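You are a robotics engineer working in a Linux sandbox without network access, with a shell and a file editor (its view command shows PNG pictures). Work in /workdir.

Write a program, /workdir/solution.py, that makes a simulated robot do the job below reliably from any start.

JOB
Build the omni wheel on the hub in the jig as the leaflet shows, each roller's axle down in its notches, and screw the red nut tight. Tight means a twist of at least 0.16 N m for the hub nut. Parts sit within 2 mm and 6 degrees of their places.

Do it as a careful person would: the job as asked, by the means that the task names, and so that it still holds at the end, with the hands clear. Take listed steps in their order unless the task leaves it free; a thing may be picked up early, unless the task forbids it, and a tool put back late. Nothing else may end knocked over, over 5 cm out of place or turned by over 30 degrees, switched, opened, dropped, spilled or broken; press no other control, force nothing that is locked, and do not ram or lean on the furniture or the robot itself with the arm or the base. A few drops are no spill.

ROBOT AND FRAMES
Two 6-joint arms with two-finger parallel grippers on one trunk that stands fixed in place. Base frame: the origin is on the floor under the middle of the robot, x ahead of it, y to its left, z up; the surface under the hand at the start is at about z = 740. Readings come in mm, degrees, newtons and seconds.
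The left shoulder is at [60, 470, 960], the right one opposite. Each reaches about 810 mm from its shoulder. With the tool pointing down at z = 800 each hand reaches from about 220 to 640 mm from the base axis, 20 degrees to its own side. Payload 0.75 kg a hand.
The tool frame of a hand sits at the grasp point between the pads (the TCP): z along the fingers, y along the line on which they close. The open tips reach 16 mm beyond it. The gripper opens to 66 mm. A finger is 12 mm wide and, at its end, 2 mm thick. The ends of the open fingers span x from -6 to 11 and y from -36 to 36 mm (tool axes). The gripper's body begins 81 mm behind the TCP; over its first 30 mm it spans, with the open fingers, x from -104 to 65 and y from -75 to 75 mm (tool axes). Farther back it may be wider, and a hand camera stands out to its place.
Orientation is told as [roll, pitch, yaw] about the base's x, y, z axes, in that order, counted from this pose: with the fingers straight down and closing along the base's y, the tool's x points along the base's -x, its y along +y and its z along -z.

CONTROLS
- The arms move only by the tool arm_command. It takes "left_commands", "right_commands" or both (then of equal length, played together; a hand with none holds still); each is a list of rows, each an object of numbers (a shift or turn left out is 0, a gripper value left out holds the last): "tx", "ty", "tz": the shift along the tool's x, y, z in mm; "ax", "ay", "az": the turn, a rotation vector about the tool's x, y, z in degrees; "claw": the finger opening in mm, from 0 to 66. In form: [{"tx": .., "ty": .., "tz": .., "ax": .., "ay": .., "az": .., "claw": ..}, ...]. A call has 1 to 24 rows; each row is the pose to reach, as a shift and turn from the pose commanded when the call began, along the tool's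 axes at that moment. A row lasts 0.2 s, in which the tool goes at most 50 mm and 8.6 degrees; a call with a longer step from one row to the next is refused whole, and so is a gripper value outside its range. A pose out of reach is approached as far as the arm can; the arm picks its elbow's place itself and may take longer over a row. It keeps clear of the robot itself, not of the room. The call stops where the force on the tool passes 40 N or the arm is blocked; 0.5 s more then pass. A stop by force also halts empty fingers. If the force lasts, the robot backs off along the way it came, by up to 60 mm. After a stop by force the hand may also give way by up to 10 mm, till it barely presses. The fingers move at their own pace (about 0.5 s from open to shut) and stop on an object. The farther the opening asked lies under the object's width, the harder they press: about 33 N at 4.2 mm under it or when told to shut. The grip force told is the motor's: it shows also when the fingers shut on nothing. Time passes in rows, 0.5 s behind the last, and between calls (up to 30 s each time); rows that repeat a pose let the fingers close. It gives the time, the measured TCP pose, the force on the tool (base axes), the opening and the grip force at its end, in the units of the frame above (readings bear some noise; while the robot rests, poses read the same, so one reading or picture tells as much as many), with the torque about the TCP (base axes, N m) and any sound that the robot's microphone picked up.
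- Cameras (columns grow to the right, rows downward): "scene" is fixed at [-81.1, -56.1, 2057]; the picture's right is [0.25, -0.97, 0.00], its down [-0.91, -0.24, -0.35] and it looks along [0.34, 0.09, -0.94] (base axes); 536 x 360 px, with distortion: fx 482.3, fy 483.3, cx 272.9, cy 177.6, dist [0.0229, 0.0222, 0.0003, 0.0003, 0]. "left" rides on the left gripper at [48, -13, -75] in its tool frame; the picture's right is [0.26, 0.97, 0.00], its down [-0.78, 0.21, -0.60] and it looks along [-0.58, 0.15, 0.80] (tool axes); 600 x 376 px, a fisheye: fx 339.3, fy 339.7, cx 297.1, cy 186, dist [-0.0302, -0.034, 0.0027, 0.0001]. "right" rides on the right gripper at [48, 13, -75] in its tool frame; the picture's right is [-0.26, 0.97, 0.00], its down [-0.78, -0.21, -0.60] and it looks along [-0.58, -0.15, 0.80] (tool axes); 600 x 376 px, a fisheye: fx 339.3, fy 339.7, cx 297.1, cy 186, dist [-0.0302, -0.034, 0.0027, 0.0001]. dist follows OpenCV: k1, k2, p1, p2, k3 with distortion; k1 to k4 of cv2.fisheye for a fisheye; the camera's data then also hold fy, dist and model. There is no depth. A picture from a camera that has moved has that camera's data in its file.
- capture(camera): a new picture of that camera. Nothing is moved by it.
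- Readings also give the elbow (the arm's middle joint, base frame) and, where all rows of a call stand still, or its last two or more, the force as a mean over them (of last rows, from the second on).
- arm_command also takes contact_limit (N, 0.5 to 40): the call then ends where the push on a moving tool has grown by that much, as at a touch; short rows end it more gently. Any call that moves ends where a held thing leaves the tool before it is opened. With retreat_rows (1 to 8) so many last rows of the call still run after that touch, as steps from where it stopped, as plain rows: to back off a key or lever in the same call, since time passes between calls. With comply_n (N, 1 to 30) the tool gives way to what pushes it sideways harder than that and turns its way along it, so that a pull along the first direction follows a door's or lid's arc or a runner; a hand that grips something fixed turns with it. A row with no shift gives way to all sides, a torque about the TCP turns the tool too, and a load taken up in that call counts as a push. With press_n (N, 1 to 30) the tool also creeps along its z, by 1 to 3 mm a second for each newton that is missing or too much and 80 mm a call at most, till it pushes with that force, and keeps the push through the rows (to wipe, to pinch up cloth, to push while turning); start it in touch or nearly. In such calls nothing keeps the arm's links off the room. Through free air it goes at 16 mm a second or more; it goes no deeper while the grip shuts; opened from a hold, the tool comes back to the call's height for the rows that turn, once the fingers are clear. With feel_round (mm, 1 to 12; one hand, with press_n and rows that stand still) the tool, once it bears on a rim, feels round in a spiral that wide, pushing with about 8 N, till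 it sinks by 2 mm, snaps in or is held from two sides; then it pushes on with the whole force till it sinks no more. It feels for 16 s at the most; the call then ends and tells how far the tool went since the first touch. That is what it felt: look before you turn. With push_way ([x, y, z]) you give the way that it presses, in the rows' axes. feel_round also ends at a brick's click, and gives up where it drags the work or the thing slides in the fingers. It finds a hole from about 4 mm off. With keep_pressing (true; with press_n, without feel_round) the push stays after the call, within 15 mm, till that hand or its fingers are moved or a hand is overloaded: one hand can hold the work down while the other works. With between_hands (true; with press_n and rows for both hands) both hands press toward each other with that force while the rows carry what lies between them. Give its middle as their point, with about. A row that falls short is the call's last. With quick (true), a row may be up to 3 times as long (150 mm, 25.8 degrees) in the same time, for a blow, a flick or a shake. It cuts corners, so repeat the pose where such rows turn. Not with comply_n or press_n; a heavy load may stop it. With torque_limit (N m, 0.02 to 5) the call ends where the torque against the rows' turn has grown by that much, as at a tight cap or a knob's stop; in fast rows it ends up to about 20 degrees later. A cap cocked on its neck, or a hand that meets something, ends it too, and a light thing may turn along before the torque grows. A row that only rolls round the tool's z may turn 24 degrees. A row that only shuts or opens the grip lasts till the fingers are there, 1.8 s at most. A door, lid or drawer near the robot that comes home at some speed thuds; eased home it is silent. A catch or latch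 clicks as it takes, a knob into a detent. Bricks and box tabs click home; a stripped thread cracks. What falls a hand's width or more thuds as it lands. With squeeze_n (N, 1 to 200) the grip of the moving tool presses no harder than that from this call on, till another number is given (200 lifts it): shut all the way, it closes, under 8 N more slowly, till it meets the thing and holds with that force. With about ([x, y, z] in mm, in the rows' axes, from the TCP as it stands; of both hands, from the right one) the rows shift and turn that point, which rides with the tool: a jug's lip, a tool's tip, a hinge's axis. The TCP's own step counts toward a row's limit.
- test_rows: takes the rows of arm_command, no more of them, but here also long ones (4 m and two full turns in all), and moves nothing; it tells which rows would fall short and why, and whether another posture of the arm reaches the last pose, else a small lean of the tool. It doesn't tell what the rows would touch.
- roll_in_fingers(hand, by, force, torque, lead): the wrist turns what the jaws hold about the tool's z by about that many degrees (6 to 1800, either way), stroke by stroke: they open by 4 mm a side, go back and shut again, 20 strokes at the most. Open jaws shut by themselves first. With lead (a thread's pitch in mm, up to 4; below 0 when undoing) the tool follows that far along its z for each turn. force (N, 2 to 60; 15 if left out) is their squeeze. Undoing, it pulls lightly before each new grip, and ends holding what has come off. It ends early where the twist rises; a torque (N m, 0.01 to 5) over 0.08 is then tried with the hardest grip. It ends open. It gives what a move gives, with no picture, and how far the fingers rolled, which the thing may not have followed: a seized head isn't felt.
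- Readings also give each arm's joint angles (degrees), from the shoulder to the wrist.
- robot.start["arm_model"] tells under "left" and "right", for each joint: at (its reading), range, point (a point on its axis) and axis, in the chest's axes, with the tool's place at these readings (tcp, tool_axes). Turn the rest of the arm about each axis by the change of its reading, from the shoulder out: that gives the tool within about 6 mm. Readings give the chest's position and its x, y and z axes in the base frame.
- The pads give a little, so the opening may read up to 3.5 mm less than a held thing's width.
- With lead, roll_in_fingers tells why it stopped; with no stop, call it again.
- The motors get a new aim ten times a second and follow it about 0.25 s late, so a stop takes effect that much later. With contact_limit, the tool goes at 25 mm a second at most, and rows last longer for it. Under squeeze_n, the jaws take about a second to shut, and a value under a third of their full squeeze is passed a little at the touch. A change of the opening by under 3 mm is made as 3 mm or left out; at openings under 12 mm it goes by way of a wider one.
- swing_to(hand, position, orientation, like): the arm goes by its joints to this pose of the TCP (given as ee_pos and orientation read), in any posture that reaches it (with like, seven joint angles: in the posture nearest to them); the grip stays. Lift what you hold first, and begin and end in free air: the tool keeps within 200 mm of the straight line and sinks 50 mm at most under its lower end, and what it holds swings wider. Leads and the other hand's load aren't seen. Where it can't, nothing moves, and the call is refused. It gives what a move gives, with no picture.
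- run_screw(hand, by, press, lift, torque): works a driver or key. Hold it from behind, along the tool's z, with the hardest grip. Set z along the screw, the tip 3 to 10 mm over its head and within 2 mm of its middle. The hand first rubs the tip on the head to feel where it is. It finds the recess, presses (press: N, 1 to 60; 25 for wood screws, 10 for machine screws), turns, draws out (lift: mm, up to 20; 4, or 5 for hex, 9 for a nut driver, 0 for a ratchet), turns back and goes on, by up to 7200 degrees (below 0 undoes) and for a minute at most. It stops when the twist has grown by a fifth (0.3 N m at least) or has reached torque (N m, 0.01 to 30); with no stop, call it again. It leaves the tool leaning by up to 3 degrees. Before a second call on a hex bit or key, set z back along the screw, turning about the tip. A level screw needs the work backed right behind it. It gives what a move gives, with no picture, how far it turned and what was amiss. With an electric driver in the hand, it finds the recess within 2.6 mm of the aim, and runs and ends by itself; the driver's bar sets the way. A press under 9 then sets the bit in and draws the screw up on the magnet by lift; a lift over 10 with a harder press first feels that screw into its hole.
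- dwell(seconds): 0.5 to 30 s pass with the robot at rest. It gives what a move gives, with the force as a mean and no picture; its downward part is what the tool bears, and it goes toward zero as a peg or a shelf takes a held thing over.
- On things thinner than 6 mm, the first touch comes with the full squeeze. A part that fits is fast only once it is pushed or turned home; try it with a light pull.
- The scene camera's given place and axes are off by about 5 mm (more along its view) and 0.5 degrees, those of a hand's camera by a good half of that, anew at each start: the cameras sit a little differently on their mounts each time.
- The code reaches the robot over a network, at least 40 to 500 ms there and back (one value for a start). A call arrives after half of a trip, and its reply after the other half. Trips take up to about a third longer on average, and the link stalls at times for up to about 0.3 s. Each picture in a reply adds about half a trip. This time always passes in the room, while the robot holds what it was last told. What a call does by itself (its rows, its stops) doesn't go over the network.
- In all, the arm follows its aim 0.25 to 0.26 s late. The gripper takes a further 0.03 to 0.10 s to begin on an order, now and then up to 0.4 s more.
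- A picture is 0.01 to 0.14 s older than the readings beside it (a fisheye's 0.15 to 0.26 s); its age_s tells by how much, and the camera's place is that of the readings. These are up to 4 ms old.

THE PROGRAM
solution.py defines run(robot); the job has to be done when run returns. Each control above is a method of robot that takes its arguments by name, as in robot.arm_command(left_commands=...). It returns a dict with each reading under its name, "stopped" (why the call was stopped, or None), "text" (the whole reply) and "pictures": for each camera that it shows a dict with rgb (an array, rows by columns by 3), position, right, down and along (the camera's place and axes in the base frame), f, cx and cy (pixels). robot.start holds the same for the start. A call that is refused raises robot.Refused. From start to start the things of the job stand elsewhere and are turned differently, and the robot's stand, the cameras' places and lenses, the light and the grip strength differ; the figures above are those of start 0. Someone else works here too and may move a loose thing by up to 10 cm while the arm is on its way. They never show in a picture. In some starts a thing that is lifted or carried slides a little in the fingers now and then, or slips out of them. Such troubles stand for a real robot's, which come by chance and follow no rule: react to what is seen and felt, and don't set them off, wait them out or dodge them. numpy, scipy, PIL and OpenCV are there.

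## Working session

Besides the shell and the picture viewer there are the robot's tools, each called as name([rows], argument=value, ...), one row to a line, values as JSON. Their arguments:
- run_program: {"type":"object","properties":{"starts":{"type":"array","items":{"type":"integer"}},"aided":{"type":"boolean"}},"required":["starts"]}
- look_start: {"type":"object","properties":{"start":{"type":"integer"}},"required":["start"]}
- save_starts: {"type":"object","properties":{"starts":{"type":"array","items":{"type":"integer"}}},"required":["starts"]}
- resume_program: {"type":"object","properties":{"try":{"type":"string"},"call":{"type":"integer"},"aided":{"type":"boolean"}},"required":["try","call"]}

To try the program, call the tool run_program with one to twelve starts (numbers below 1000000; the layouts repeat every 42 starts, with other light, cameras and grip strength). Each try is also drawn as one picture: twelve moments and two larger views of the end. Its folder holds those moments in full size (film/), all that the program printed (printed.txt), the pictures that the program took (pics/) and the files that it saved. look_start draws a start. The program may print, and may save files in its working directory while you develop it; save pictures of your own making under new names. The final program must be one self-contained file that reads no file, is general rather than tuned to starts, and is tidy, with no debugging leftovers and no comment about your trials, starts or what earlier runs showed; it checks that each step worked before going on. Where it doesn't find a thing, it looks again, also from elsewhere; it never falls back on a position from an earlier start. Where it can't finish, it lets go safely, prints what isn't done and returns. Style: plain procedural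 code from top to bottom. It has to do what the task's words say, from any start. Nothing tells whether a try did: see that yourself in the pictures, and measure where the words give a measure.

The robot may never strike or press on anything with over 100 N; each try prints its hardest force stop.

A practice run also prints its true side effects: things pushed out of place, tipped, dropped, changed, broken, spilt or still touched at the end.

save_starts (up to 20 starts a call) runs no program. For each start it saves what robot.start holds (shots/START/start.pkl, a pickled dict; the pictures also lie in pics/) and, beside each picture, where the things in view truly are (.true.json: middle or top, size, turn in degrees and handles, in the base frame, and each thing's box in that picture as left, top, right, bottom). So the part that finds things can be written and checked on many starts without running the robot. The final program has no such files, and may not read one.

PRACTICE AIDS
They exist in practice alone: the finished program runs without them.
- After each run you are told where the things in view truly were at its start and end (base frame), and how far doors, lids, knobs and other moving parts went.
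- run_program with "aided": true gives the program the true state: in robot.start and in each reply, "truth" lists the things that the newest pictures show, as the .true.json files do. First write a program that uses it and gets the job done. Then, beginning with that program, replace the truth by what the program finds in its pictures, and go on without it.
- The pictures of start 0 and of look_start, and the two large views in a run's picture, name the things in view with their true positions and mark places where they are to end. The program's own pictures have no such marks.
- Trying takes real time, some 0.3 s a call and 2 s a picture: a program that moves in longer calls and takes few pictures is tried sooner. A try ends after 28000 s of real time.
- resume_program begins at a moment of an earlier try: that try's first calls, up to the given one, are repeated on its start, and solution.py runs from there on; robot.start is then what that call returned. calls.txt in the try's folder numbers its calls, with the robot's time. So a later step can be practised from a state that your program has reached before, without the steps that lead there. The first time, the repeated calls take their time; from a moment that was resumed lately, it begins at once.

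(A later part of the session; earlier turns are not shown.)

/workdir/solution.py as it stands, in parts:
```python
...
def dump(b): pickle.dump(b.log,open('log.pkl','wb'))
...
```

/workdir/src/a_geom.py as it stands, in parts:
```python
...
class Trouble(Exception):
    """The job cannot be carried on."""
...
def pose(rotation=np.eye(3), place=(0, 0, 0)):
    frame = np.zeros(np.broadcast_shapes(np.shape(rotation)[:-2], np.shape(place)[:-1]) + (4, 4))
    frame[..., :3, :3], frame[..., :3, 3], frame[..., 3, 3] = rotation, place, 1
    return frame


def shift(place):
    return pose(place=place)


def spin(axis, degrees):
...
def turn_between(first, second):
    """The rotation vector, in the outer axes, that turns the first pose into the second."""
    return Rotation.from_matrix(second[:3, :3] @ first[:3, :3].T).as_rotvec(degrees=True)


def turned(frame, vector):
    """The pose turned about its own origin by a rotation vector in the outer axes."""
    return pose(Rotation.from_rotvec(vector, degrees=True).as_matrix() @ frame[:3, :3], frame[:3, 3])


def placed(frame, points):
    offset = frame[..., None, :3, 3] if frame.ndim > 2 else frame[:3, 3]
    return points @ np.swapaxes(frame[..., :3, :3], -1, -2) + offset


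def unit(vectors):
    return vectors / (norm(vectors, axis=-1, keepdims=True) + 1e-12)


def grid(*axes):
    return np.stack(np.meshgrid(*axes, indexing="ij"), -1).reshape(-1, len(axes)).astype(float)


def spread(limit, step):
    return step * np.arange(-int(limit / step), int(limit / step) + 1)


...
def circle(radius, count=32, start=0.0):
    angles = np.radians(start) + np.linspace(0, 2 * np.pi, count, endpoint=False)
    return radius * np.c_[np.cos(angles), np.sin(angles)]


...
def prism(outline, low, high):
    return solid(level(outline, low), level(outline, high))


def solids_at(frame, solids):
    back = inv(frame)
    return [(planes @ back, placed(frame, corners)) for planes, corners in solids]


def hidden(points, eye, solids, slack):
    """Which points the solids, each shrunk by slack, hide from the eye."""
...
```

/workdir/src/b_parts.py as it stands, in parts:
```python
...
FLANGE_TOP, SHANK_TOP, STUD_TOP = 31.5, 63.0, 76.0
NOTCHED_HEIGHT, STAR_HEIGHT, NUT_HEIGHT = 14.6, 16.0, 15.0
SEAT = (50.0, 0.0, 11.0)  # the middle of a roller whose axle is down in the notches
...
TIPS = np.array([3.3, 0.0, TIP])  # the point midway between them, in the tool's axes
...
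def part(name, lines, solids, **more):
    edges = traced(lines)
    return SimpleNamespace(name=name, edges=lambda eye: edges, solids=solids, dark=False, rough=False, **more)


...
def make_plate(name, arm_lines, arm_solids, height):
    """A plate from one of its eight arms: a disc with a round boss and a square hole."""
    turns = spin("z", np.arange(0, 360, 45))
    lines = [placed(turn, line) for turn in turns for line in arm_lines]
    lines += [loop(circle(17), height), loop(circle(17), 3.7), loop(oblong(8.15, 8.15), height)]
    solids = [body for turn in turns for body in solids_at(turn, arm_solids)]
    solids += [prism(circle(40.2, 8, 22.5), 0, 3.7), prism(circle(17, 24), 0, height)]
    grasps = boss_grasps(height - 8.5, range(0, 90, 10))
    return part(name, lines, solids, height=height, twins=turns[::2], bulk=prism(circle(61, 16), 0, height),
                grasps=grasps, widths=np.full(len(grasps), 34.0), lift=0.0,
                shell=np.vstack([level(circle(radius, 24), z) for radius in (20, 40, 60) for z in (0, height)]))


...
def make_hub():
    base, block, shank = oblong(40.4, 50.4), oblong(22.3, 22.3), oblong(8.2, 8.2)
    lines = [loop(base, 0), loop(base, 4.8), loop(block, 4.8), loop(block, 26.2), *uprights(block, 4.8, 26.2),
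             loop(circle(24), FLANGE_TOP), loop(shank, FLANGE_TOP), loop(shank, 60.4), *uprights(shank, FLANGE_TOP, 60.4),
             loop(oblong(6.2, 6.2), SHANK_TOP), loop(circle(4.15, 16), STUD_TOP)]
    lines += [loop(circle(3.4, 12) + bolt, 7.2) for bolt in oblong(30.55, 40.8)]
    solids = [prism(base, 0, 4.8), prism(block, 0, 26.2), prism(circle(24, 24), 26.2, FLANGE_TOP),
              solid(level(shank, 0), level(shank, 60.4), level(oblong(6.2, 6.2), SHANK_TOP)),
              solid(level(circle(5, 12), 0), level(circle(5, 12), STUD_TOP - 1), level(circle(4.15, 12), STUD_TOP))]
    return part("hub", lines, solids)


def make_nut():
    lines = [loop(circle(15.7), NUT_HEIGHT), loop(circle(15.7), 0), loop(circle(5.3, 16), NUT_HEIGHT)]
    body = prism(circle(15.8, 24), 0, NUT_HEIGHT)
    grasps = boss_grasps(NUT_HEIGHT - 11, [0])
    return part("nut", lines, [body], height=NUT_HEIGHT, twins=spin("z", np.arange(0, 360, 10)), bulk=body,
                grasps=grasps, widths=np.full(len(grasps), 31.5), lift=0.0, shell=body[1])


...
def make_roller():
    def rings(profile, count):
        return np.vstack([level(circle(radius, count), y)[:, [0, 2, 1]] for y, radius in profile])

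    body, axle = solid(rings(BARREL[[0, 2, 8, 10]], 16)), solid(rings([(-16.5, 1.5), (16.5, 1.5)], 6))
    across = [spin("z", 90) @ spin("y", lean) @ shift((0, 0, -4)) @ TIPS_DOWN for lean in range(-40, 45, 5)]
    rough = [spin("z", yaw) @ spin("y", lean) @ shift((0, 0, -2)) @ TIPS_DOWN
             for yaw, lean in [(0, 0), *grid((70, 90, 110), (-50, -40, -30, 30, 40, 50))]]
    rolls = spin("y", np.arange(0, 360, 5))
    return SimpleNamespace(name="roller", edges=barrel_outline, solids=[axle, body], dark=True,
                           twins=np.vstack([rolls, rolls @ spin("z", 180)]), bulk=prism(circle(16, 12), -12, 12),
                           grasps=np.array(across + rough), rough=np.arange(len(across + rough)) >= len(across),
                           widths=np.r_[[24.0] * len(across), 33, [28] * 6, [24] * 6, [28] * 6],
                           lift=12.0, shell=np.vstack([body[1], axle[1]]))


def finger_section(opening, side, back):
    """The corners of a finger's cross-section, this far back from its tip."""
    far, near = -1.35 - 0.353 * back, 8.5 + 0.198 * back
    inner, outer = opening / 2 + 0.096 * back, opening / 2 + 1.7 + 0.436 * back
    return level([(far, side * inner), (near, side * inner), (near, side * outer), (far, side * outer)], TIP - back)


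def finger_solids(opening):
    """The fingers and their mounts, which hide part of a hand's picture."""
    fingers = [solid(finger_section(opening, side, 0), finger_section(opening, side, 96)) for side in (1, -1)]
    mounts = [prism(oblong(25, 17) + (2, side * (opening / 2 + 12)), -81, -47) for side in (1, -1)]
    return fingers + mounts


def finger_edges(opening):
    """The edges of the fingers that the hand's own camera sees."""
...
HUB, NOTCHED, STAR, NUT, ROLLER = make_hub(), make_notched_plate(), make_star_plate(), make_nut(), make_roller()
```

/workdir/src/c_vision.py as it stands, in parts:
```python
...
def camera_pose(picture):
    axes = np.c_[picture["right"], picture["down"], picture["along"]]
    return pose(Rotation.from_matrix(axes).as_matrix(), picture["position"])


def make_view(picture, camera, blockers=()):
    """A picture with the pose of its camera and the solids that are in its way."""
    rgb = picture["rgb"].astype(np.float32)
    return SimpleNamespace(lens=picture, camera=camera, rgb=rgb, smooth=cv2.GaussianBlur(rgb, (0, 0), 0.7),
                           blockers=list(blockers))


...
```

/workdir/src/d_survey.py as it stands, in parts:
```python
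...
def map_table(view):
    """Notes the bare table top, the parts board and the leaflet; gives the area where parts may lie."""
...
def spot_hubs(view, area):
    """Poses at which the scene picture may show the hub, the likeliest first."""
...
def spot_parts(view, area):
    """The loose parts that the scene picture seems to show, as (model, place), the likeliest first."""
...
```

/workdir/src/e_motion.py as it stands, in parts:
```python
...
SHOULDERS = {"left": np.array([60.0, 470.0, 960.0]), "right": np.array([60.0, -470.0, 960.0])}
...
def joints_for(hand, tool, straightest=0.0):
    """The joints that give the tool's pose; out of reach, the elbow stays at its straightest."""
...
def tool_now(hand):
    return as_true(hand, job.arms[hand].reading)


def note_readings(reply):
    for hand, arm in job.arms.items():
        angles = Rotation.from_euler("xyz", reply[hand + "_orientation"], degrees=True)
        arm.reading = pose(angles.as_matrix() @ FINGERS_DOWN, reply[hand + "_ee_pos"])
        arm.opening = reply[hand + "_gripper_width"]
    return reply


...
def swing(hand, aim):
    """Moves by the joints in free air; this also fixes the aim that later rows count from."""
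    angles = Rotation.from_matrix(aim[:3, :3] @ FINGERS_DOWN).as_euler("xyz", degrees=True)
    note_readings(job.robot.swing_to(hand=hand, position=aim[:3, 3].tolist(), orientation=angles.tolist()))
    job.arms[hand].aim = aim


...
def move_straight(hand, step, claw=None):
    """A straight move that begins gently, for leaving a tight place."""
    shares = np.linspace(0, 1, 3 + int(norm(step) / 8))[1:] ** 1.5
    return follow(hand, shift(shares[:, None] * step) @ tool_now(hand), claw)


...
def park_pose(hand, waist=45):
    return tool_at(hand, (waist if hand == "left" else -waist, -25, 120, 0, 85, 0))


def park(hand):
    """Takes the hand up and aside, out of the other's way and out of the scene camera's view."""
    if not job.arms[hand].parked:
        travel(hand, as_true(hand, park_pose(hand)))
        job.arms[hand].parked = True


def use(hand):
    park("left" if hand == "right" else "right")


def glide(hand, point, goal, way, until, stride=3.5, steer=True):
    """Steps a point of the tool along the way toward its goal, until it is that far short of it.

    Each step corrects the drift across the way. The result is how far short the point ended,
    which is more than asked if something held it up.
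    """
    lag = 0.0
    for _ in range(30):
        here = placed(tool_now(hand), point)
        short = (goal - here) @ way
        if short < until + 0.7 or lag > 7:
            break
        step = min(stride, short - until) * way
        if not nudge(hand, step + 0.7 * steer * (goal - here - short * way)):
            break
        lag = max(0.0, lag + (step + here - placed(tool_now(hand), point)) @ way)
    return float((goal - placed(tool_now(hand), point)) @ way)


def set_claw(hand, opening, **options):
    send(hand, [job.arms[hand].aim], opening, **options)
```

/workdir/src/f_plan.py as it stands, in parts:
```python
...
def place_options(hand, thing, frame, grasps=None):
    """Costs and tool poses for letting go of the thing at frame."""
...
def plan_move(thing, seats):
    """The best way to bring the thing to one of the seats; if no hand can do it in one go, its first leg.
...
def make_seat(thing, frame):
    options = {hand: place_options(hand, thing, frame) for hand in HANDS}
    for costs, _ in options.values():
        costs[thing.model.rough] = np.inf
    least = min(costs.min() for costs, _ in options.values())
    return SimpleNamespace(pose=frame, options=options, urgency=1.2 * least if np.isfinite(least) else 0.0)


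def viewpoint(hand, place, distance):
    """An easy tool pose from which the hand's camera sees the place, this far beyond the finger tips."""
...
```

```bash
cd /workdir; cat > src/g_look.py <<'E'
# ------------------------------------------------------------------ looking with the hands' cameras

def make_thing(model, frame):
    return SimpleNamespace(model=model, pose=frame, measured=False, fitted=False, moves=0)


def loose(model=None):
    return [thing for thing in job.things if not thing.fitted and model in (None, thing.model)]


def forget(thing):
    job.things = [other for other in job.things if other is not thing]


def in_the_way(thing):
    """The solids of the things that may hide part of this one."""
    near = [other for other in job.things if other is not thing and other.measured
            and norm(other.pose[:3, 3] - thing.pose[:3, 3]) < 130]
    return [body for other in near for body in solids_at(other.pose, other.model.solids)]


def look(hand):
    arm = job.arms[hand]
    picture = job.robot.capture(camera=hand)["pictures"][hand]
    arm.reading = camera_pose(picture) @ inv(arm.told_mount)
    tool = tool_now(hand)
    if arm.held:
        arm.held.pose = tool @ arm.in_hand
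    return make_view(picture, tool @ arm.mount, solids_at(tool, finger_solids(arm.opening)))


def recalibrate(hand, view, change):
    """Moves the arm's true pose, with its view and its load, by a change in the base frame."""
    arm = job.arms[hand]
    tool = change @ tool_now(hand)
    arm.turn, arm.offset = change[:3, :3] @ arm.turn, tool[:3, 3] - arm.reading[:3, 3]
    view.camera, view.blockers = change @ view.camera, solids_at(change, view.blockers)
    if arm.held:
        arm.held.pose = tool @ arm.in_hand


def find_fingers(hand, view):
    """Learns how the camera really sits on the hand from where it sees the fingers."""
    arm, tool = job.arms[hand], tool_now(hand)
    view.blockers = []
    seen = search(view, finger_edges(arm.opening), [tool], grid(*[spread(7, 1)] * 3), [], (5, 5, 5, 0.2, 0.2, 0.2))
    if seen.share > 0.5:
        arm.mount = inv(seen.pose) @ view.camera
    view.camera, view.blockers = tool @ arm.mount, solids_at(tool, finger_solids(arm.opening))


def find_near(view, thing, reach, yaws=(0,), doubt=None):
    """Looks for the thing within reach of where it is believed to be; gives its pose or None."""
    model = thing.model
    shifts = grid(spread(reach, 2), spread(reach, 2), spread(min(reach, 16), 8))
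    seen = search(view, model, [turned(thing.pose, UP * yaw) for yaw in yaws], shifts, in_the_way(thing),
                  doubt or model.doubt, tries=4 if reach > 6 else 1, blur=2.0 if reach > 6 else 1.2)
    return seen.pose if seen.share > model.least_share and seen.count > 25 else None


def sight_wheel(hand, view, reach):
    """Corrects the arm's true pose by the newest plate of the wheel, or by the bare hub."""
    seen = find_near(view, job.top, reach)
    if seen is not None:
        recalibrate(hand, view, job.top.pose @ inv(seen))
        job.arms[hand].at_wheel = job.arms[hand].turn, job.arms[hand].offset
    return seen is not None


def measure(hand, view, thing, reach):
    """Measures a loose thing, and takes the arm's height from the surface that it lies on."""
    model = thing.model
    seen = find_near(view, thing, reach, (0,) if thing.measured else model.yaws)
    thing.measured = seen is not None
    if thing.measured:
        rise = UP * (thing.pose[2, 3] - seen[2, 3])
        recalibrate(hand, view, shift(rise))
        thing.pose = shift(rise) @ seen
    return thing.measured


def measure_in_hand(hand, view):
    """Measures how the hand holds its load; tells whether the load was seen."""
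    arm = job.arms[hand]
    for reach in (2, 8):
        seen = find_near(view, arm.held, reach, doubt=arm.held.model.doubt_in_hand)
        if seen is not None:
            arm.held.pose, arm.in_hand = seen, inv(tool_now(hand)) @ seen
            return True
    return False


def go_and_look(place, distance, hands=HANDS):
    """Views the place with the hand that has the easier way there; gives the hand and its view."""
    for extra in (0, 40, 80, 130):
        options = [(*viewpoint(hand, place, distance + extra), hand) for hand in hands]
        cost, tool, hand = min(options, key=lambda option: option[0] + job.arms[option[2]].parked)
        if cost < 12:
            use(hand)
            travel(hand, tool, 50)
            return hand, look(hand)
    return None, None


def scene_view():
    for hand in HANDS:
        park(hand)
    picture = job.robot.capture(camera="scene")["pictures"]["scene"]
    return make_view(picture, camera_pose(picture))


def note_spots(spots, eye):
    """Adds the spotted parts that are neither known already nor part of the wheel."""
    wheel = solids_at(job.hub.pose, [prism(circle(64, 16), FLANGE_TOP, STUD_TOP)]) if job.top is not job.hub else []
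    for model, place in spots:
        known = any(norm(thing.pose[:2, 3] - place[:2]) < 24 for thing in loose(model))
        doubts = sum(norm(other - place) < 24 for other in job.rejected)
        if not known and doubts < 2 and not hidden(place[None], eye, wheel, 0)[0]:
            job.things.append(make_thing(model, shift(place)))


def survey():
    """Maps the table anew with the scene camera; parts that are still in place keep their measured poses."""
    view = scene_view()
    job.area = map_table(view)
    spots = spot_parts(view, job.area)
    for thing in loose():
        if not any(model is thing.model and norm(thing.pose[:2, 3] - place[:2]) < 20 for model, place in spots):
            forget(thing)
    note_spots(spots, view.camera[:3, 3])


def sweep_table(model):
    """Looks over the table with the hands' cameras until one spots a part of this kind."""
    for step in ((60, 0), (100, 200), (100, -200), (-120, 200), (-120, -200), (-120, 0)):
        hand, view = go_and_look(np.r_[job.hub.pose[:2, 3] + step, TABLE], 170)
        if hand:
            note_spots([spot for spot in spot_parts(view, job.area) if spot[0] is model], view.camera[:3, 3])
        if loose(model):
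            return


def find_hub():
    """Finds the hub with the scene camera, and learns each arm's true pose from seeing it up close."""
    for _ in range(2):
        view = scene_view()
        job.area = map_table(view)
        for frame in spot_hubs(view, job.area):
            job.hub = job.top = make_thing(HUB, frame)
            job.hub.measured = job.hub.fitted = True
            job.things = [job.hub]
            nearer = sorted(HANDS, key=lambda hand: norm(frame[:3, 3] - SHOULDERS[hand]))
            if all(calibrate(hand) for hand in nearer):
                return
    raise Trouble("the hub was not found")


def calibrate(hand):
    hub = job.hub
    hand, view = go_and_look(hub.pose[:3, 3] + 45 * UP, 90, [hand])
    if not hand:
        return False
    find_fingers(hand, view)
    seen = find_near(view, hub, 44, np.add.outer((0, 90), spread(8, 4)).ravel())
    if seen is None:
        return False
    if abs(turn_between(hub.pose, seen)[2]) > 45:
        hub.pose = hub.pose @ spin("z", 90)
    recalibrate(hand, view, hub.pose @ inv(seen))
    hand, view = go_and_look(hub.pose[:3, 3] + 45 * UP, 60, [hand])
    return bool(hand) and sight_wheel(hand, view, 16)


def locate(model):
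    """A loose part of this kind that a hand's camera has measured."""
    for attempt in range(12):
        if not loose(model):
            survey()
        if not loose(model):
            sweep_table(model)
        if not loose(model):
            break
        thing = loose(model)[0]
        if thing.measured:
            return thing
        hand, view = go_and_look(thing.pose[:3, 3], model.viewing + 25 * (attempt % 2))
        if hand and measure(hand, view, thing, 30):
            for other in loose():
                if not other.measured and norm(other.pose[:2, 3] - thing.pose[:2, 3]) < 95:
                    seen = find_near(view, other, 22, other.model.yaws)
                    if seen is not None and abs(seen[2, 3] - other.pose[2, 3]) < 5:
                        other.pose, other.measured = shift(UP * (other.pose[2, 3] - seen[2, 3])) @ seen, True
            return thing
        job.rejected.append(thing.pose[:3, 3])
        forget(thing)
        survey()
    raise Trouble("no loose %s was found" % model.name)


E
cat > src/h_handle.py <<'E'
# ------------------------------------------------------------------ taking and putting

def holding(hand):
    """Tells whether the hand still has its load; a lost one has to be found again."""
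    arm = job.arms[hand]
    if arm.held and arm.opening < 17:
        forget(arm.held)
        arm.held = None
    return arm.held is not None


def backed(tool, distance):
    return tool @ shift((0, 0, -distance))


def take(thing, plan):
    """Takes the thing as planned and lifts it a little; tells whether the hand has it."""
    hand, model = plan.hand, thing.model
    arm, grasp = job.arms[hand], model.grasps[plan.grasp]
    use(hand)
    thing.pose = plan.pick @ inv(grasp)
    for distance, reach in ((55, 22), (30, 10)):
        travel(hand, backed(thing.pose @ grasp, distance), plan.opening)
        if not measure(hand, look(hand), thing, reach) or norm(turn_between(thing.pose @ grasp, plan.pick)) > 12:
            return False
    tool = thing.pose @ grasp
    if glide(hand, TIPS, placed(tool, TIPS), tool[:3, 2], 0, stride=7) > 4:
        move_straight(hand, -30 * tool[:3, 2])
        thing.measured = False
        return False
    set_claw(hand, 0, squeeze_n=12)
    if abs(arm.opening - model.widths[plan.grasp] + 1) > 5:
        set_claw(hand, plan.opening)
        move_straight(hand, -30 * tool[:3, 2])
        thing.measured = False
        return False
    arm.held, arm.in_hand = thing, inv(tool_now(hand)) @ thing.pose
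    arm.in_hand[1, 3] = 0
    move_straight(hand, 25 * UP)
    if holding(hand):
        measure_in_hand(hand, look(hand))
    return holding(hand)


def let_go(hand, spare=6):
    """Opens the fingers and draws them back from the thing."""
    arm = job.arms[hand]
    arm.held.pose = tool_now(hand) @ arm.in_hand
    set_claw(hand, arm.opening + spare)
    arm.held = None
    move_straight(hand, -30 * unit(tool_now(hand)[:3, 2] - 0.5 * UP))


def tool_for(hand, frame):
    """The best tool pose that puts the hand's load at frame, or None."""
    arm = job.arms[hand]
    costs, tools = place_options(hand, arm.held, frame, inv(arm.in_hand)[None])
    return tools[0] if np.isfinite(costs[0]) else None


def put_down(hand, frame):
    """Lays the hand's load on the table at frame."""
    arm, thing = job.arms[hand], job.arms[hand].held
    tool = tool_for(hand, frame)
    if tool is None:
        tool = shift(frame[:3, 3] - placed(tool_now(hand), arm.in_hand[:3, 3])) @ tool_now(hand)
    travel(hand, shift(UP * 18) @ tool)
    if holding(hand):
        glide(hand, arm.in_hand[:3, 3], frame[:3, 3], -UP, -14, stride=5)
    if holding(hand):
        let_go(hand, 10)
        thing.pose = shift(np.r_[thing.pose[:2, 3], frame[2, 3]])
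        thing.measured, thing.moves = False, thing.moves + 1


def hover(hand, tool, height):
    """Brings the load to this height over its seat, where the tool will be at about the given pose.

    It looks at the wheel and at the load on the way, and gives the seat's pose for the load, or None.
    """
    arm = job.arms[hand]
    frame = tool @ arm.in_hand
    arm.turn, arm.offset = arm.at_wheel
    for attempt in range(5):
        travel(hand, shift(UP * (height + 12 * (attempt == 0))) @ frame @ inv(arm.in_hand))
        if not holding(hand):
            return None
        view = look(hand)
        seen = sight_wheel(hand, view, 20 if attempt == 0 else 8) and measure_in_hand(hand, view)
        off = arm.held.pose[:3, 3] - frame[:3, 3]
        askew = np.degrees(norm(np.cross(arm.held.pose[:3, arm.held.model.axis], frame[:3, arm.held.model.axis])))
        if seen and attempt and norm(off[:2]) < 3.5 and askew < 1.5 + 0.5 * attempt:
            return frame
    return None


def seat_roller(roller, plan):
    """Lowers the roller into its pocket; tells whether its axle is then down in the notches."""
    hand, seat = plan.hand, plan.seat.pose
    arm = job.arms[hand]
    tool = tool_for(hand, seat)
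    if tool is None or hover(hand, tool, 27) is None:
        return False
    glide(hand, arm.in_hand[:3, 3], seat[:3, 3], -UP, 18)
    view = look(hand)
    if not (sight_wheel(hand, view, 4) and measure_in_hand(hand, view)):
        return False
    glide(hand, arm.in_hand[:3, 3], seat[:3, 3], -UP, 13, stride=2.5)
    short = glide(hand, arm.in_hand[:3, 3], seat[:3, 3], -UP, 0.5, steer=False)
    if not holding(hand):
        return False
    if short > 7:
        move_straight(hand, 25 * UP)
        return False
    let_go(hand)
    view = look(hand)
    sight_wheel(hand, view, 6)
    return check_roller(view, roller, seat)


def check_roller(view, roller, seat):
    roller.pose = seat
    seen = find_near(view, roller, 6)
    if seen is None:
        forget(roller)
        return False
    error = inv(seat) @ seen
    roller.fitted = norm(error[:3, 3]) < 2.2 and abs(error[2, 1]) < 0.1
    roller.pose = seat if roller.fitted else seen
    return roller.fitted


def rehearse(plan):
    """Sights the wheel with the empty hand in the posture in which the plate will hide it."""
    use(plan.hand)
    arm = job.arms[plan.hand]
    arm.turn, arm.offset = arm.at_wheel
    rise = job.hub.pose[2, 3] + SHANK_TOP - plan.seat.pose[2, 3]
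    for height, reach in ((45, 20), (12, 8)):
        travel(plan.hand, shift(UP * (rise + height)) @ plan.place, 56)
        if not sight_wheel(plan.hand, look(plan.hand), reach):
            return False
    return True


def seat_plate(plate, plan):
    """Lowers the plate over the stud onto the square shank; tells whether it then lies flat on its seat."""
    hand, seat = plan.hand, plan.seat.pose
    arm = job.arms[hand]
    frame = plan.place @ inv(plate.model.grasps[plan.grasp])
    shank_top = job.hub.pose[2, 3] + SHANK_TOP - seat[2, 3]
    arm.turn, arm.offset = arm.at_wheel
    for attempt in range(4):
        travel(hand, shift(UP * (shank_top + 24)) @ frame @ inv(arm.in_hand))
        if not holding(hand) or not measure_in_hand(hand, look(hand)):
            return False
        if norm(turn_between(plate.pose, frame)) < 1 + 0.3 * attempt and norm((plate.pose - frame)[:2, 3]) < 3:
            break
    glide(hand, arm.in_hand[:3, 3], seat[:3, 3], -UP, shank_top + 0.5)
    short = glide(hand, arm.in_hand[:3, 3], seat[:3, 3], -UP, 0.5, steer=False, push=20)
    if not holding(hand):
        return False
    let_go(hand, 10)
    plate.pose = shift(UP * short) @ frame
    seen = find_near(look(hand), plate, 16)
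    plate.fitted = seen is not None and norm((seen - frame)[:3, 3]) < 2.5 and norm(turn_between(seen, frame)) < 4
    plate.pose = seat if plate.fitted else seen
    return plate.fitted


def bring(model, frames, seat_it):
    """Brings a part of this kind to one of the frames and seats it; gives the part."""
    for _ in range(8):
        thing = locate(model)
        plan = plan_move(thing, [make_seat(thing, frame) for frame in frames])
        if not np.isfinite(plan.cost):
            raise Trouble("a %s is out of reach" % model.name)
        if plan.seat and model in (NOTCHED, STAR) and not rehearse(plan):
            continue
        origin = thing.pose
        if not take(thing, plan):
            continue
        if plan.seat and seat_it(thing, plan):
            return thing
        if holding(plan.hand):
            put_down(plan.hand, origin if plan.seat else plan.spot)
    raise Trouble("a %s would not go into place" % model.name)


E
cat > src/j_job.py <<'E'
# ------------------------------------------------------------------ the job

def prepare(robot):
    job.robot, job.things, job.fixtures, job.rejected = robot, [], [], []
    job.arms = {hand: SimpleNamespace(turn=np.eye(3), offset=np.zeros(3), sway=0, parked=True, held=None) for hand in HANDS}
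    note_readings(robot.start)
    for hand, arm in job.arms.items():
        arm.told_mount = arm.mount = inv(arm.reading) @ camera_pose(robot.start["pictures"][hand])
    for hand in HANDS:
        swing(hand, park_pose(hand))
    find_hub()
    survey()


def mount_notched_plate():
    job.top = bring(NOTCHED, [job.hub.pose @ shift(UP * FLANGE_TOP)], seat_plate)


def mount_roller():
    seats = job.top.pose @ spin("z", np.arange(0, 360, 45)) @ shift(SEAT)
    taken = [thing.pose[:3, 3] for thing in job.things if thing.fitted and thing.model is ROLLER]
    bring(ROLLER, [seat for seat in seats if all(norm(seat[:3, 3] - place) > 10 for place in taken)], seat_roller)


def mount_star_plate():
    job.top = bring(STAR, [job.top.pose @ shift(UP * NOTCHED_HEIGHT)], seat_plate)


E
python3 - <<'E'
s=open('src/b_parts.py').read()
s=s.replace('''    return SimpleNamespace(name=name, edges=lambda eye: edges, solids=solids, dark=False, rough=False, **more)''',
'''    usual = dict(edges=lambda eye: edges, dark=False, rough=False, lift=0.0, axis=2, least_share=0.5, viewing=80,
                 doubt=(15, 15, 15, 5, 5, 8), doubt_in_hand=(4, 4, 4, 5, 5, 5))
    return SimpleNamespace(name=name, solids=solids, **{**usual, **more})''')
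s=s.replace("grasps=grasps, widths=np.full(len(grasps), 34.0), lift=0.0,","grasps=grasps, widths=np.full(len(grasps), 34.0), yaws=range(0, 90, 5),")
s=s.replace("widths=np.full(len(grasps), 31.5), lift=0.0, shell=body[1])","widths=np.full(len(grasps), 31.5), shell=body[1], yaws=[0], viewing=50,\n                doubt=(15, 15, 15, 2, 2, 0.01), doubt_in_hand=(3, 3, 3, 2, 2, 0.01))")
s=s.replace('''    return part("hub", lines, solids)''','''    return part("hub", lines, solids, least_share=0.45)''')
old=s[s.index('    return SimpleNamespace(name="roller"'):s.index("def finger_section")]
new='''    return part("roller", [axle[1]], [axle, body], edges=barrel_outline, dark=True, lift=12.0, axis=1,
                twins=np.vstack([rolls, rolls @ spin("z", 180)]), bulk=prism(circle(16, 12), -12, 12),
                grasps=np.array(across + rough), rough=np.arange(len(across + rough)) >= len(across),
                widths=np.r_[[24.0] * len(across), 33, [28] * 6, [24] * 6, [28] * 6],
                shell=np.vstack([body[1], axle[1]]), yaws=range(0, 180, 15), viewing=50,
                doubt=(15, 15, 15, 3, 0.01, 15), doubt_in_hand=(0.7, 3, 3, 2, 0.01, 1))


'''
s=s.replace(old,new)
open('src/b_parts.py','w').write(s)
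s=open('src/e_motion.py').read()
s=s.replace("stride=3.5, steer=True):","stride=3.5, steer=True, push=7):").replace("lag > 7:","lag > push:")
open('src/e_motion.py','w').write(s)
E
cat > src/z_dev.py <<'E'
# ---- development wrapper
import pickle,sys,time,traceback,types,os,base64
np.set_printoptions(suppress=True,linewidth=200,precision=1)
MODELS={m.name:m for m in (HUB,NOTCHED,STAR,NUT,ROLLER)}
D=SimpleNamespace(n=0,t=0,fits=[],depth=0,pic=None,moves=[],out=open('log.txt','w'),truth={})
def P(*a):
    print('%4d %5.0f '%(D.n,D.t)+' '*D.depth+' '.join(str(x) for x in a),file=D.out,flush=True)
class Rob:
    def __init__(s,r): s.r=r;s.start=r.start;s.Refused=r.Refused
    def __getattr__(s,k):
        def f(**kw):
            D.n+=1
            r=getattr(s.r,k)(**kw);D.t=r.get('time_s',D.t)
            if k=='capture':
                D.pic=(D.n,kw['camera']);D.truth[D.n]=r.get('truth')
            else:
                h=kw.get('hand') or ('left' if 'left_commands' in kw else 'right')
                D.moves.append((D.n,k,kw,{a:b for a,b in r.items() if a not in('pictures','truth')}))
                odd=[l for l in r['text'].split('\n') if not l.startswith(('left_','right_','time_s','chest')) and l.strip()]
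                if r['stopped'] or any(w in r['text'] for w in('out of reach','thud','click','crack','sound')): P('!!',k,r['stopped'],str(odd)[:400])
            return r
        return f
def short(x):
    if isinstance(x,np.ndarray) and x.shape==(4,4): return '<%s y%.1f t%.1f>'%(x[:3,3],np.degrees(np.arctan2(x[1,0],x[0,0])),np.degrees(np.arccos(min(1,abs(x[2,2])))))
    if isinstance(x,SimpleNamespace):
        if hasattr(x,'model'): return x.model.name+str(x.pose[:3,3].round())
        if hasattr(x,'cost'): return 'plan(%s %.1f g%d %s)'%(x.hand,x.cost,x.grasp,x.seat and short(x.seat.pose))
        return getattr(x,'name','.')
    if isinstance(x,(list,tuple)): return '['+' '.join(short(y) for y in x[:2])+']' if len(x)<3 else '[%d]'%len(x)
    if isinstance(x,float): return '%.1f'%x
    return getattr(x,'__name__',None) or (str(x) if np.size(x)<4 else '..')
def wrap(name,pre=True):
    f=globals()[name]
    def g(*a,**k):
        if pre: P(name,*map(short,a))
        D.depth+=1
        try: r=f(*a,**k)
        finally: D.depth-=1
        if not pre: P(name,*map(short,a),'->',short(r))
        elif r is not None: P('->',short(r))
        return r
    globals()[name]=g
_search=search
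def search(view,model,guesses,shifts,blockers,doubt,**k):
    r=_search(view,model,guesses,shifts,blockers,doubt,**k)
    if D.pic[1]!='scene':
        g=min(guesses,key=lambda g:norm(turn_between(g,r.pose)));e=inv(g)@r.pose
        P('fit',model.name,'#%d'%D.pic[0],r.count,'%.2f'%r.share,'d',r.pose[:3,3]-g[:3,3],'own',e[:3,3],'rot',turn_between(np.eye(4),e))
        D.fits.append(dict(pic=D.pic,lens={a:b for a,b in view.lens.items() if a!='rgb'},camera=view.camera,vb=view.blockers,blockers=[(p.astype(np.float32),c[:0]) for p,c in blockers],model=model.name,guess=g,pose=r.pose,share=r.share,count=r.count,doubt=doubt))
    return r
_nudge=nudge
def nudge(hand,step):
    a=tool_now(hand);r=_nudge(hand,step);b=tool_now(hand)
    P('nudge',step,'got',(b-a)[:3,3],'rot',turn_between(a,b));return r
_travel=travel
def travel(hand,goal,*a,**k):
    r=_travel(hand,goal,*a,**k);b=tool_now(hand)
    P('travel',hand,short(goal),'err',(b-goal)[:3,3],turn_between(goal,b),'j',joints_for(hand,job.arms[hand].reading).round(),r);return r
for n in WRAP_PRE: wrap(n)
for n in WRAP_POST: wrap(n,False)
class Pk(pickle.Pickler):
    def persistent_id(s,o):
        if o is job.robot: return 'robot'
        for k,m in MODELS.items():
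            if o is m: return k
class Un(pickle.Unpickler):
    def persistent_load(s,k): return MODELS.get(k)
def checkpoint(k):
    with open('ck%d.pkl'%k,'wb') as f: Pk(f).dump((D.n,vars(job)))
    P('=== checkpoint',k);print('ck',k,'call',D.n,'t',round(D.t))
def restore(robot,data):
    import io,zlib
    D.n,v=Un(io.BytesIO(zlib.decompress(base64.b64decode(data)))).load();vars(job).update(v);job.robot=robot
def dev_run(robot,body):
    try: body(Rob(robot))
    except Exception: P(traceback.format_exc());print(traceback.format_exc()[-700:])
    finally: pickle.dump((D.fits,D.moves,D.truth),open('log.pkl','wb'))
E
cat > mk.py <<'E'
# python3 mk.py first last [checkpoint file]  -> development solution.py
import glob,sys,base64,zlib,os
src=''.join(open(f).read() for f in sorted(glob.glob('src/[a-y]_*.py')))
first,last=int(sys.argv[1]),int(sys.argv[2])
ck=base64.b64encode(zlib.compress(open(sys.argv[3],'rb').read())).decode() if len(sys.argv)>3 else ''
pre=[n for n in 'calibrate locate take put_down hover seat_roller rehearse seat_plate survey sweep_table let_go screw_nut start_nut'.split() if 'def %s('%n in src]
post=[n for n in 'plan_move glide set_claw check_roller move_straight stroke_nut'.split() if 'def %s('%n in src]
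src+='WRAP_PRE=%r\nWRAP_POST=%r\n'%(pre,post)+open('src/z_dev.py').read()
src+=open('extra.py').read() if os.path.exists('extra.py') else ''
src+='''
def body(robot):
    steps=[lambda:prepare(robot),mount_notched_plate]+[mount_roller]*8+[mount_star_plate,lambda:mount_nut()]
    if %r: restore(robot,%r)
    for k in range(%d,%d):
        steps[k]();checkpoint(k+1)
    if 'after' in globals(): after()
def run(robot): dev_run(robot,body)
'''%(bool(ck),ck,first,last)
open('solution.py','w').write(src)
E
python3 mk.py 0 3; python3 -c "
import os;os.chdir('/tmp');exec(open('/workdir/solution.py').read())"
```

```text
(no output)
```

run_program(starts=[0,4,8], aided=true)

```text
start 0: the program ran to its end; ended at 293 s after 171 calls; force stops 0; side effects: none; picture: runs/014_start0/film.png
truly, at the start (base frame, mm): notched plate middle [354.0, -203.0, 747.0], turned -7.0 degrees; star plate middle [511.0, -94.0, 748.0], turned 75.0 degrees; rubber roller middle [399.0, 320.0, 752.0], turned -122.0 degrees; rubber roller middle [576.0, 162.0, 752.0], turned 13.0 degrees; rubber roller middle [362.0, -50.0, 752.0], turned 2.0 degrees; rubber roller middle [278.0, 309.0, 752.0], turned -11.0 degrees; rubber roller middle [307.0, -5.0, 752.0], turned 162.0 degrees; rubber roller middle [418.0, 219.0, 761.0], turned 142.0 degrees; rubber roller middle [527.0, 77.0, 752.0], turned 63.0 degrees; rubber roller middle [647.0, 276.0, 752.0], turned -48.0 degrees; hub nut middle [287.0, -59.0, 747.0], turned -79.0 degrees; wheel hub middle [440.0, 30.0, 782.0], turned -90.0 degrees; parts board middle [430.0, 205.0, 746.0], turned -90.0 degrees; red lead middle [393.0, -415.0, 743.0]; red plug middle [486.0, -391.0, 746.0], turned -90.0 degrees;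 red plug middle [486.0, -439.0, 746.0], turned -90.0 degrees
truly, at the end (base frame, mm): notched plate middle [440.0, 30.0, 779.0], turned -91.0 degrees; star plate middle [511.0, -94.0, 748.0], turned 75.0 degrees; rubber roller middle [576.0, 162.0, 752.0], turned 13.0 degrees; rubber roller middle [362.0, -50.0, 752.0], turned 2.0 degrees; rubber roller middle [278.0, 309.0, 752.0], turned -11.0 degrees; rubber roller middle [307.0, -5.0, 752.0], turned 162.0 degrees; rubber roller middle [418.0, 219.0, 761.0], turned 142.0 degrees; rubber roller middle [527.0, 77.0, 752.0], turned 63.0 degrees; rubber roller middle [490.0, 29.0, 784.0], turned 180.0 degrees; hub nut middle [287.0, -59.0, 747.0], turned -79.0 degrees; wheel hub middle [440.0, 30.0, 782.0], turned -90.0 degrees; parts board middle [430.0, 205.0, 746.0], turned -90.0 degrees; leaflet middle [732.0, -52.0, 873.0], turned -86.0 degrees; black lead middle [388.0, -520.0, 743.0]; red lead middle [393.0, -415.0, 743.0]; black plug middle [487.0, -544.0, 746.0], turned -90.0 degrees
ck 1 call 22 t 52
ck 2 call 65 t 116
ck 3 call 171 t 293

start 4: the program ran to its end; ended at 534 s after 436 calls; force stops 3, the hardest at 42 N; side effects: none; picture: runs/014_start4/film.png
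truly, at the start (base frame, mm): notched plate middle [325.0, -338.0, 747.0], turned -77.0 degrees; star plate middle [480.0, -360.0, 748.0], turned 0.0 degrees; rubber roller middle [417.0, -17.0, 761.0], turned -78.0 degrees; rubber roller middle [339.0, -211.0, 752.0], turned -53.0 degrees; rubber roller middle [565.0, -257.0, 752.0], turned -76.0 degrees; rubber roller middle [281.0, -138.0, 752.0], turned 177.0 degrees; rubber roller middle [565.0, -139.0, 752.0], turned -16.0 degrees; rubber roller middle [482.0, 134.0, 752.0], turned -146.0 degrees; rubber roller middle [386.0, 132.0, 752.0], turned 83.0 degrees; rubber roller middle [579.0, -10.0, 752.0], turned -6.0 degrees; hub nut middle [340.0, -94.0, 747.0], turned -124.0 degrees; parts board middle [409.0, 24.0, 746.0], turned -90.0 degrees; wheel hub middle [440.0, -170.0, 782.0], turned -90.0 degrees; leaflet middle [732.0, -117.0, 873.0], turned -82.0 degrees; red plug middle [486.0, -591.0, 746.0], turned -90.0 degrees
truly, at the end (base frame, mm): notched plate middle [441.0, -169.0, 779.0], turned -90.0 degrees; star plate middle [480.0, -360.0, 748.0], turned 0.0 degrees; rubber roller middle [417.0, -17.0, 761.0], turned -78.0 degrees; rubber roller middle [339.0, -211.0, 752.0], turned -53.0 degrees; rubber roller middle [573.0, -259.0, 752.0], turned -78.0 degrees; rubber roller middle [281.0, -138.0, 752.0], turned 177.0 degrees; rubber roller middle [565.0, -139.0, 752.0], turned -16.0 degrees; rubber roller middle [482.0, 134.0, 752.0], turned -146.0 degrees; rubber roller middle [386.0, 132.0, 752.0], turned 83.0 degrees; rubber roller middle [579.0, -10.0, 752.0], turned -6.0 degrees; hub nut middle [340.0, -94.0, 747.0], turned -124.0 degrees; wheel hub middle [440.0, -170.0, 782.0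], turned -90.0 degrees; leaflet middle [732.0, -117.0, 873.0], turned -82.0 degrees; parts board middle [409.0, 24.0, 746.0], turned -90.0 degrees; red plug middle [486.0, -639.0, 746.0], turned -90.0 degrees; red lead middle [393.0, -615.0, 743.0]
ck 1 call 20 t 46
ck 2 call 173 t 202
Traceback (most recent call last):
  File "solution.py", line 1325, in dev_run
    try: body(Rob(robot))
         ~~~~^^^^^^^^^^^^
  File "solution.py", line 1333, in body
    steps[k]();checkpoint(k+1)
    ~~~~~~~~^^
  File "solution.py", line 1242, in mount_roller
    bring(ROLLER, [seat for seat in seats if all(norm(seat[:3, 3] - place) > 10 for place in taken)], seat_roller)
    ~~~~~^^^^^^^^^^^^^^^^^^^^^^^^^^^^^^^^^^^^^^^^^^^^^^^^^^^^^^^^^^^^^^^^^^^^^^^^^^^^^^^^^^^^^^^^^^^^^^^^^^^^^^^^^
  File "solution.py", line 1218, in bring
    raise Trouble("a %s would not go into place" % model.name)
<run_path>.Trouble: a roller would not go into place

start 8: the program ran to its end; ended at 363 s after 323 calls; force stops 0; side effects: none; picture: runs/014_start8/film.png
truly, at the start (base frame, mm): notched plate middle [287.0, -245.0, 747.0], turned 32.0 degrees; star plate middle [489.0, -96.0, 748.0], turned -155.0 degrees; rubber roller middle [366.0, 195.0, 761.0], turned 24.0 degrees; rubber roller middle [530.0, 160.0, 752.0], turned 175.0 degrees; rubber roller middle [461.0, 244.0, 761.0], turned -73.0 degrees; rubber roller middle [362.0, 364.0, 752.0], turned 84.0 degrees; rubber roller middle [297.0, 102.0, 752.0], turned 143.0 degrees; rubber roller middle [209.0, 95.0, 752.0], turned 153.0 degrees; rubber roller middle [543.0, 218.0, 752.0], turned 6.0 degrees; rubber roller middle [448.0, 361.0, 752.0], turned 54.0 degrees; hub nut middle [467.0, 109.0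, 747.0], turned -173.0 degrees; wheel hub middle [390.0, 80.0, 782.0], turned -90.0 degrees; parts board middle [364.0, 239.0, 746.0], turned -88.0 degrees; red plug middle [436.0, -341.0, 746.0], turned -90.0 degrees; red lead middle [343.0, -365.0, 743.0]; leaflet middle [689.0, 152.0, 873.0], turned -88.0 degrees
truly, at the end (base frame, mm): notched plate middle [390.0, 80.0, 779.0], turned 180.0 degrees; star plate middle [489.0, -96.0, 748.0], turned -155.0 degrees; rubber roller middle [366.0, 195.0, 761.0], turned 24.0 degrees; rubber roller middle [530.0, 160.0, 752.0], turned 175.0 degrees; rubber roller middle [461.0, 244.0, 761.0], turned -73.0 degrees; rubber roller middle [297.0, 102.0, 752.0], turned 143.0 degrees; rubber roller middle [209.0, 95.0, 752.0], turned 153.0 degrees; rubber roller middle [543.0, 218.0, 752.0], turned 6.0 degrees; rubber roller middle [448.0, 361.0, 752.0], turned 54.0 degrees; hub nut middle [467.0, 109.0, 747.0], turned -173.0 degrees; wheel hub middle [390.0, 80.0, 782.0], turned -90.0 degrees; parts board middle [364.0, 239.0, 746.0], turned -88.0 degrees; leaflet middle [689.0, 152.0, 873.0], turned -88.0 degrees; black lead middle [338.0, -470.0, 743.0]; black plug middle [437.0, -494.0, 746.0], turned -90.0 degrees; red lead middle [343.0, -365.0, 743.0]
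ck 1 call 21 t 47
ine 1333, in body
    steps[k]();checkpoint(k+1)
    ~~~~~~~~^^
  File "solution.py", line 1236, in mount_notched_plate
    job.top = bring(NOTCHED, [job.hub.pose @ shift(UP * FLANGE_TOP)], seat_plate)
              ~~~~~^^^^^^^^^^^^^^^^^^^^^^^^^^^^^^^^^^^^^^^^^^^^^^^^^^^^^^^^^^^^^^
  File "solution.py", line 1205, in bring
    thing = locate(model)
  File "solution.py", line 1290, in g
    elif r is not None: P('->',short(r))
                               ~~~~~^^^
  File "solution.py", line 1276, in short
    if hasattr(x,'model'): return x.model.name+str(x.pose[:3,3].round())
                                                   ~~~~~~^^^^^^
TypeError: 'NoneType' object is not subscriptable
```

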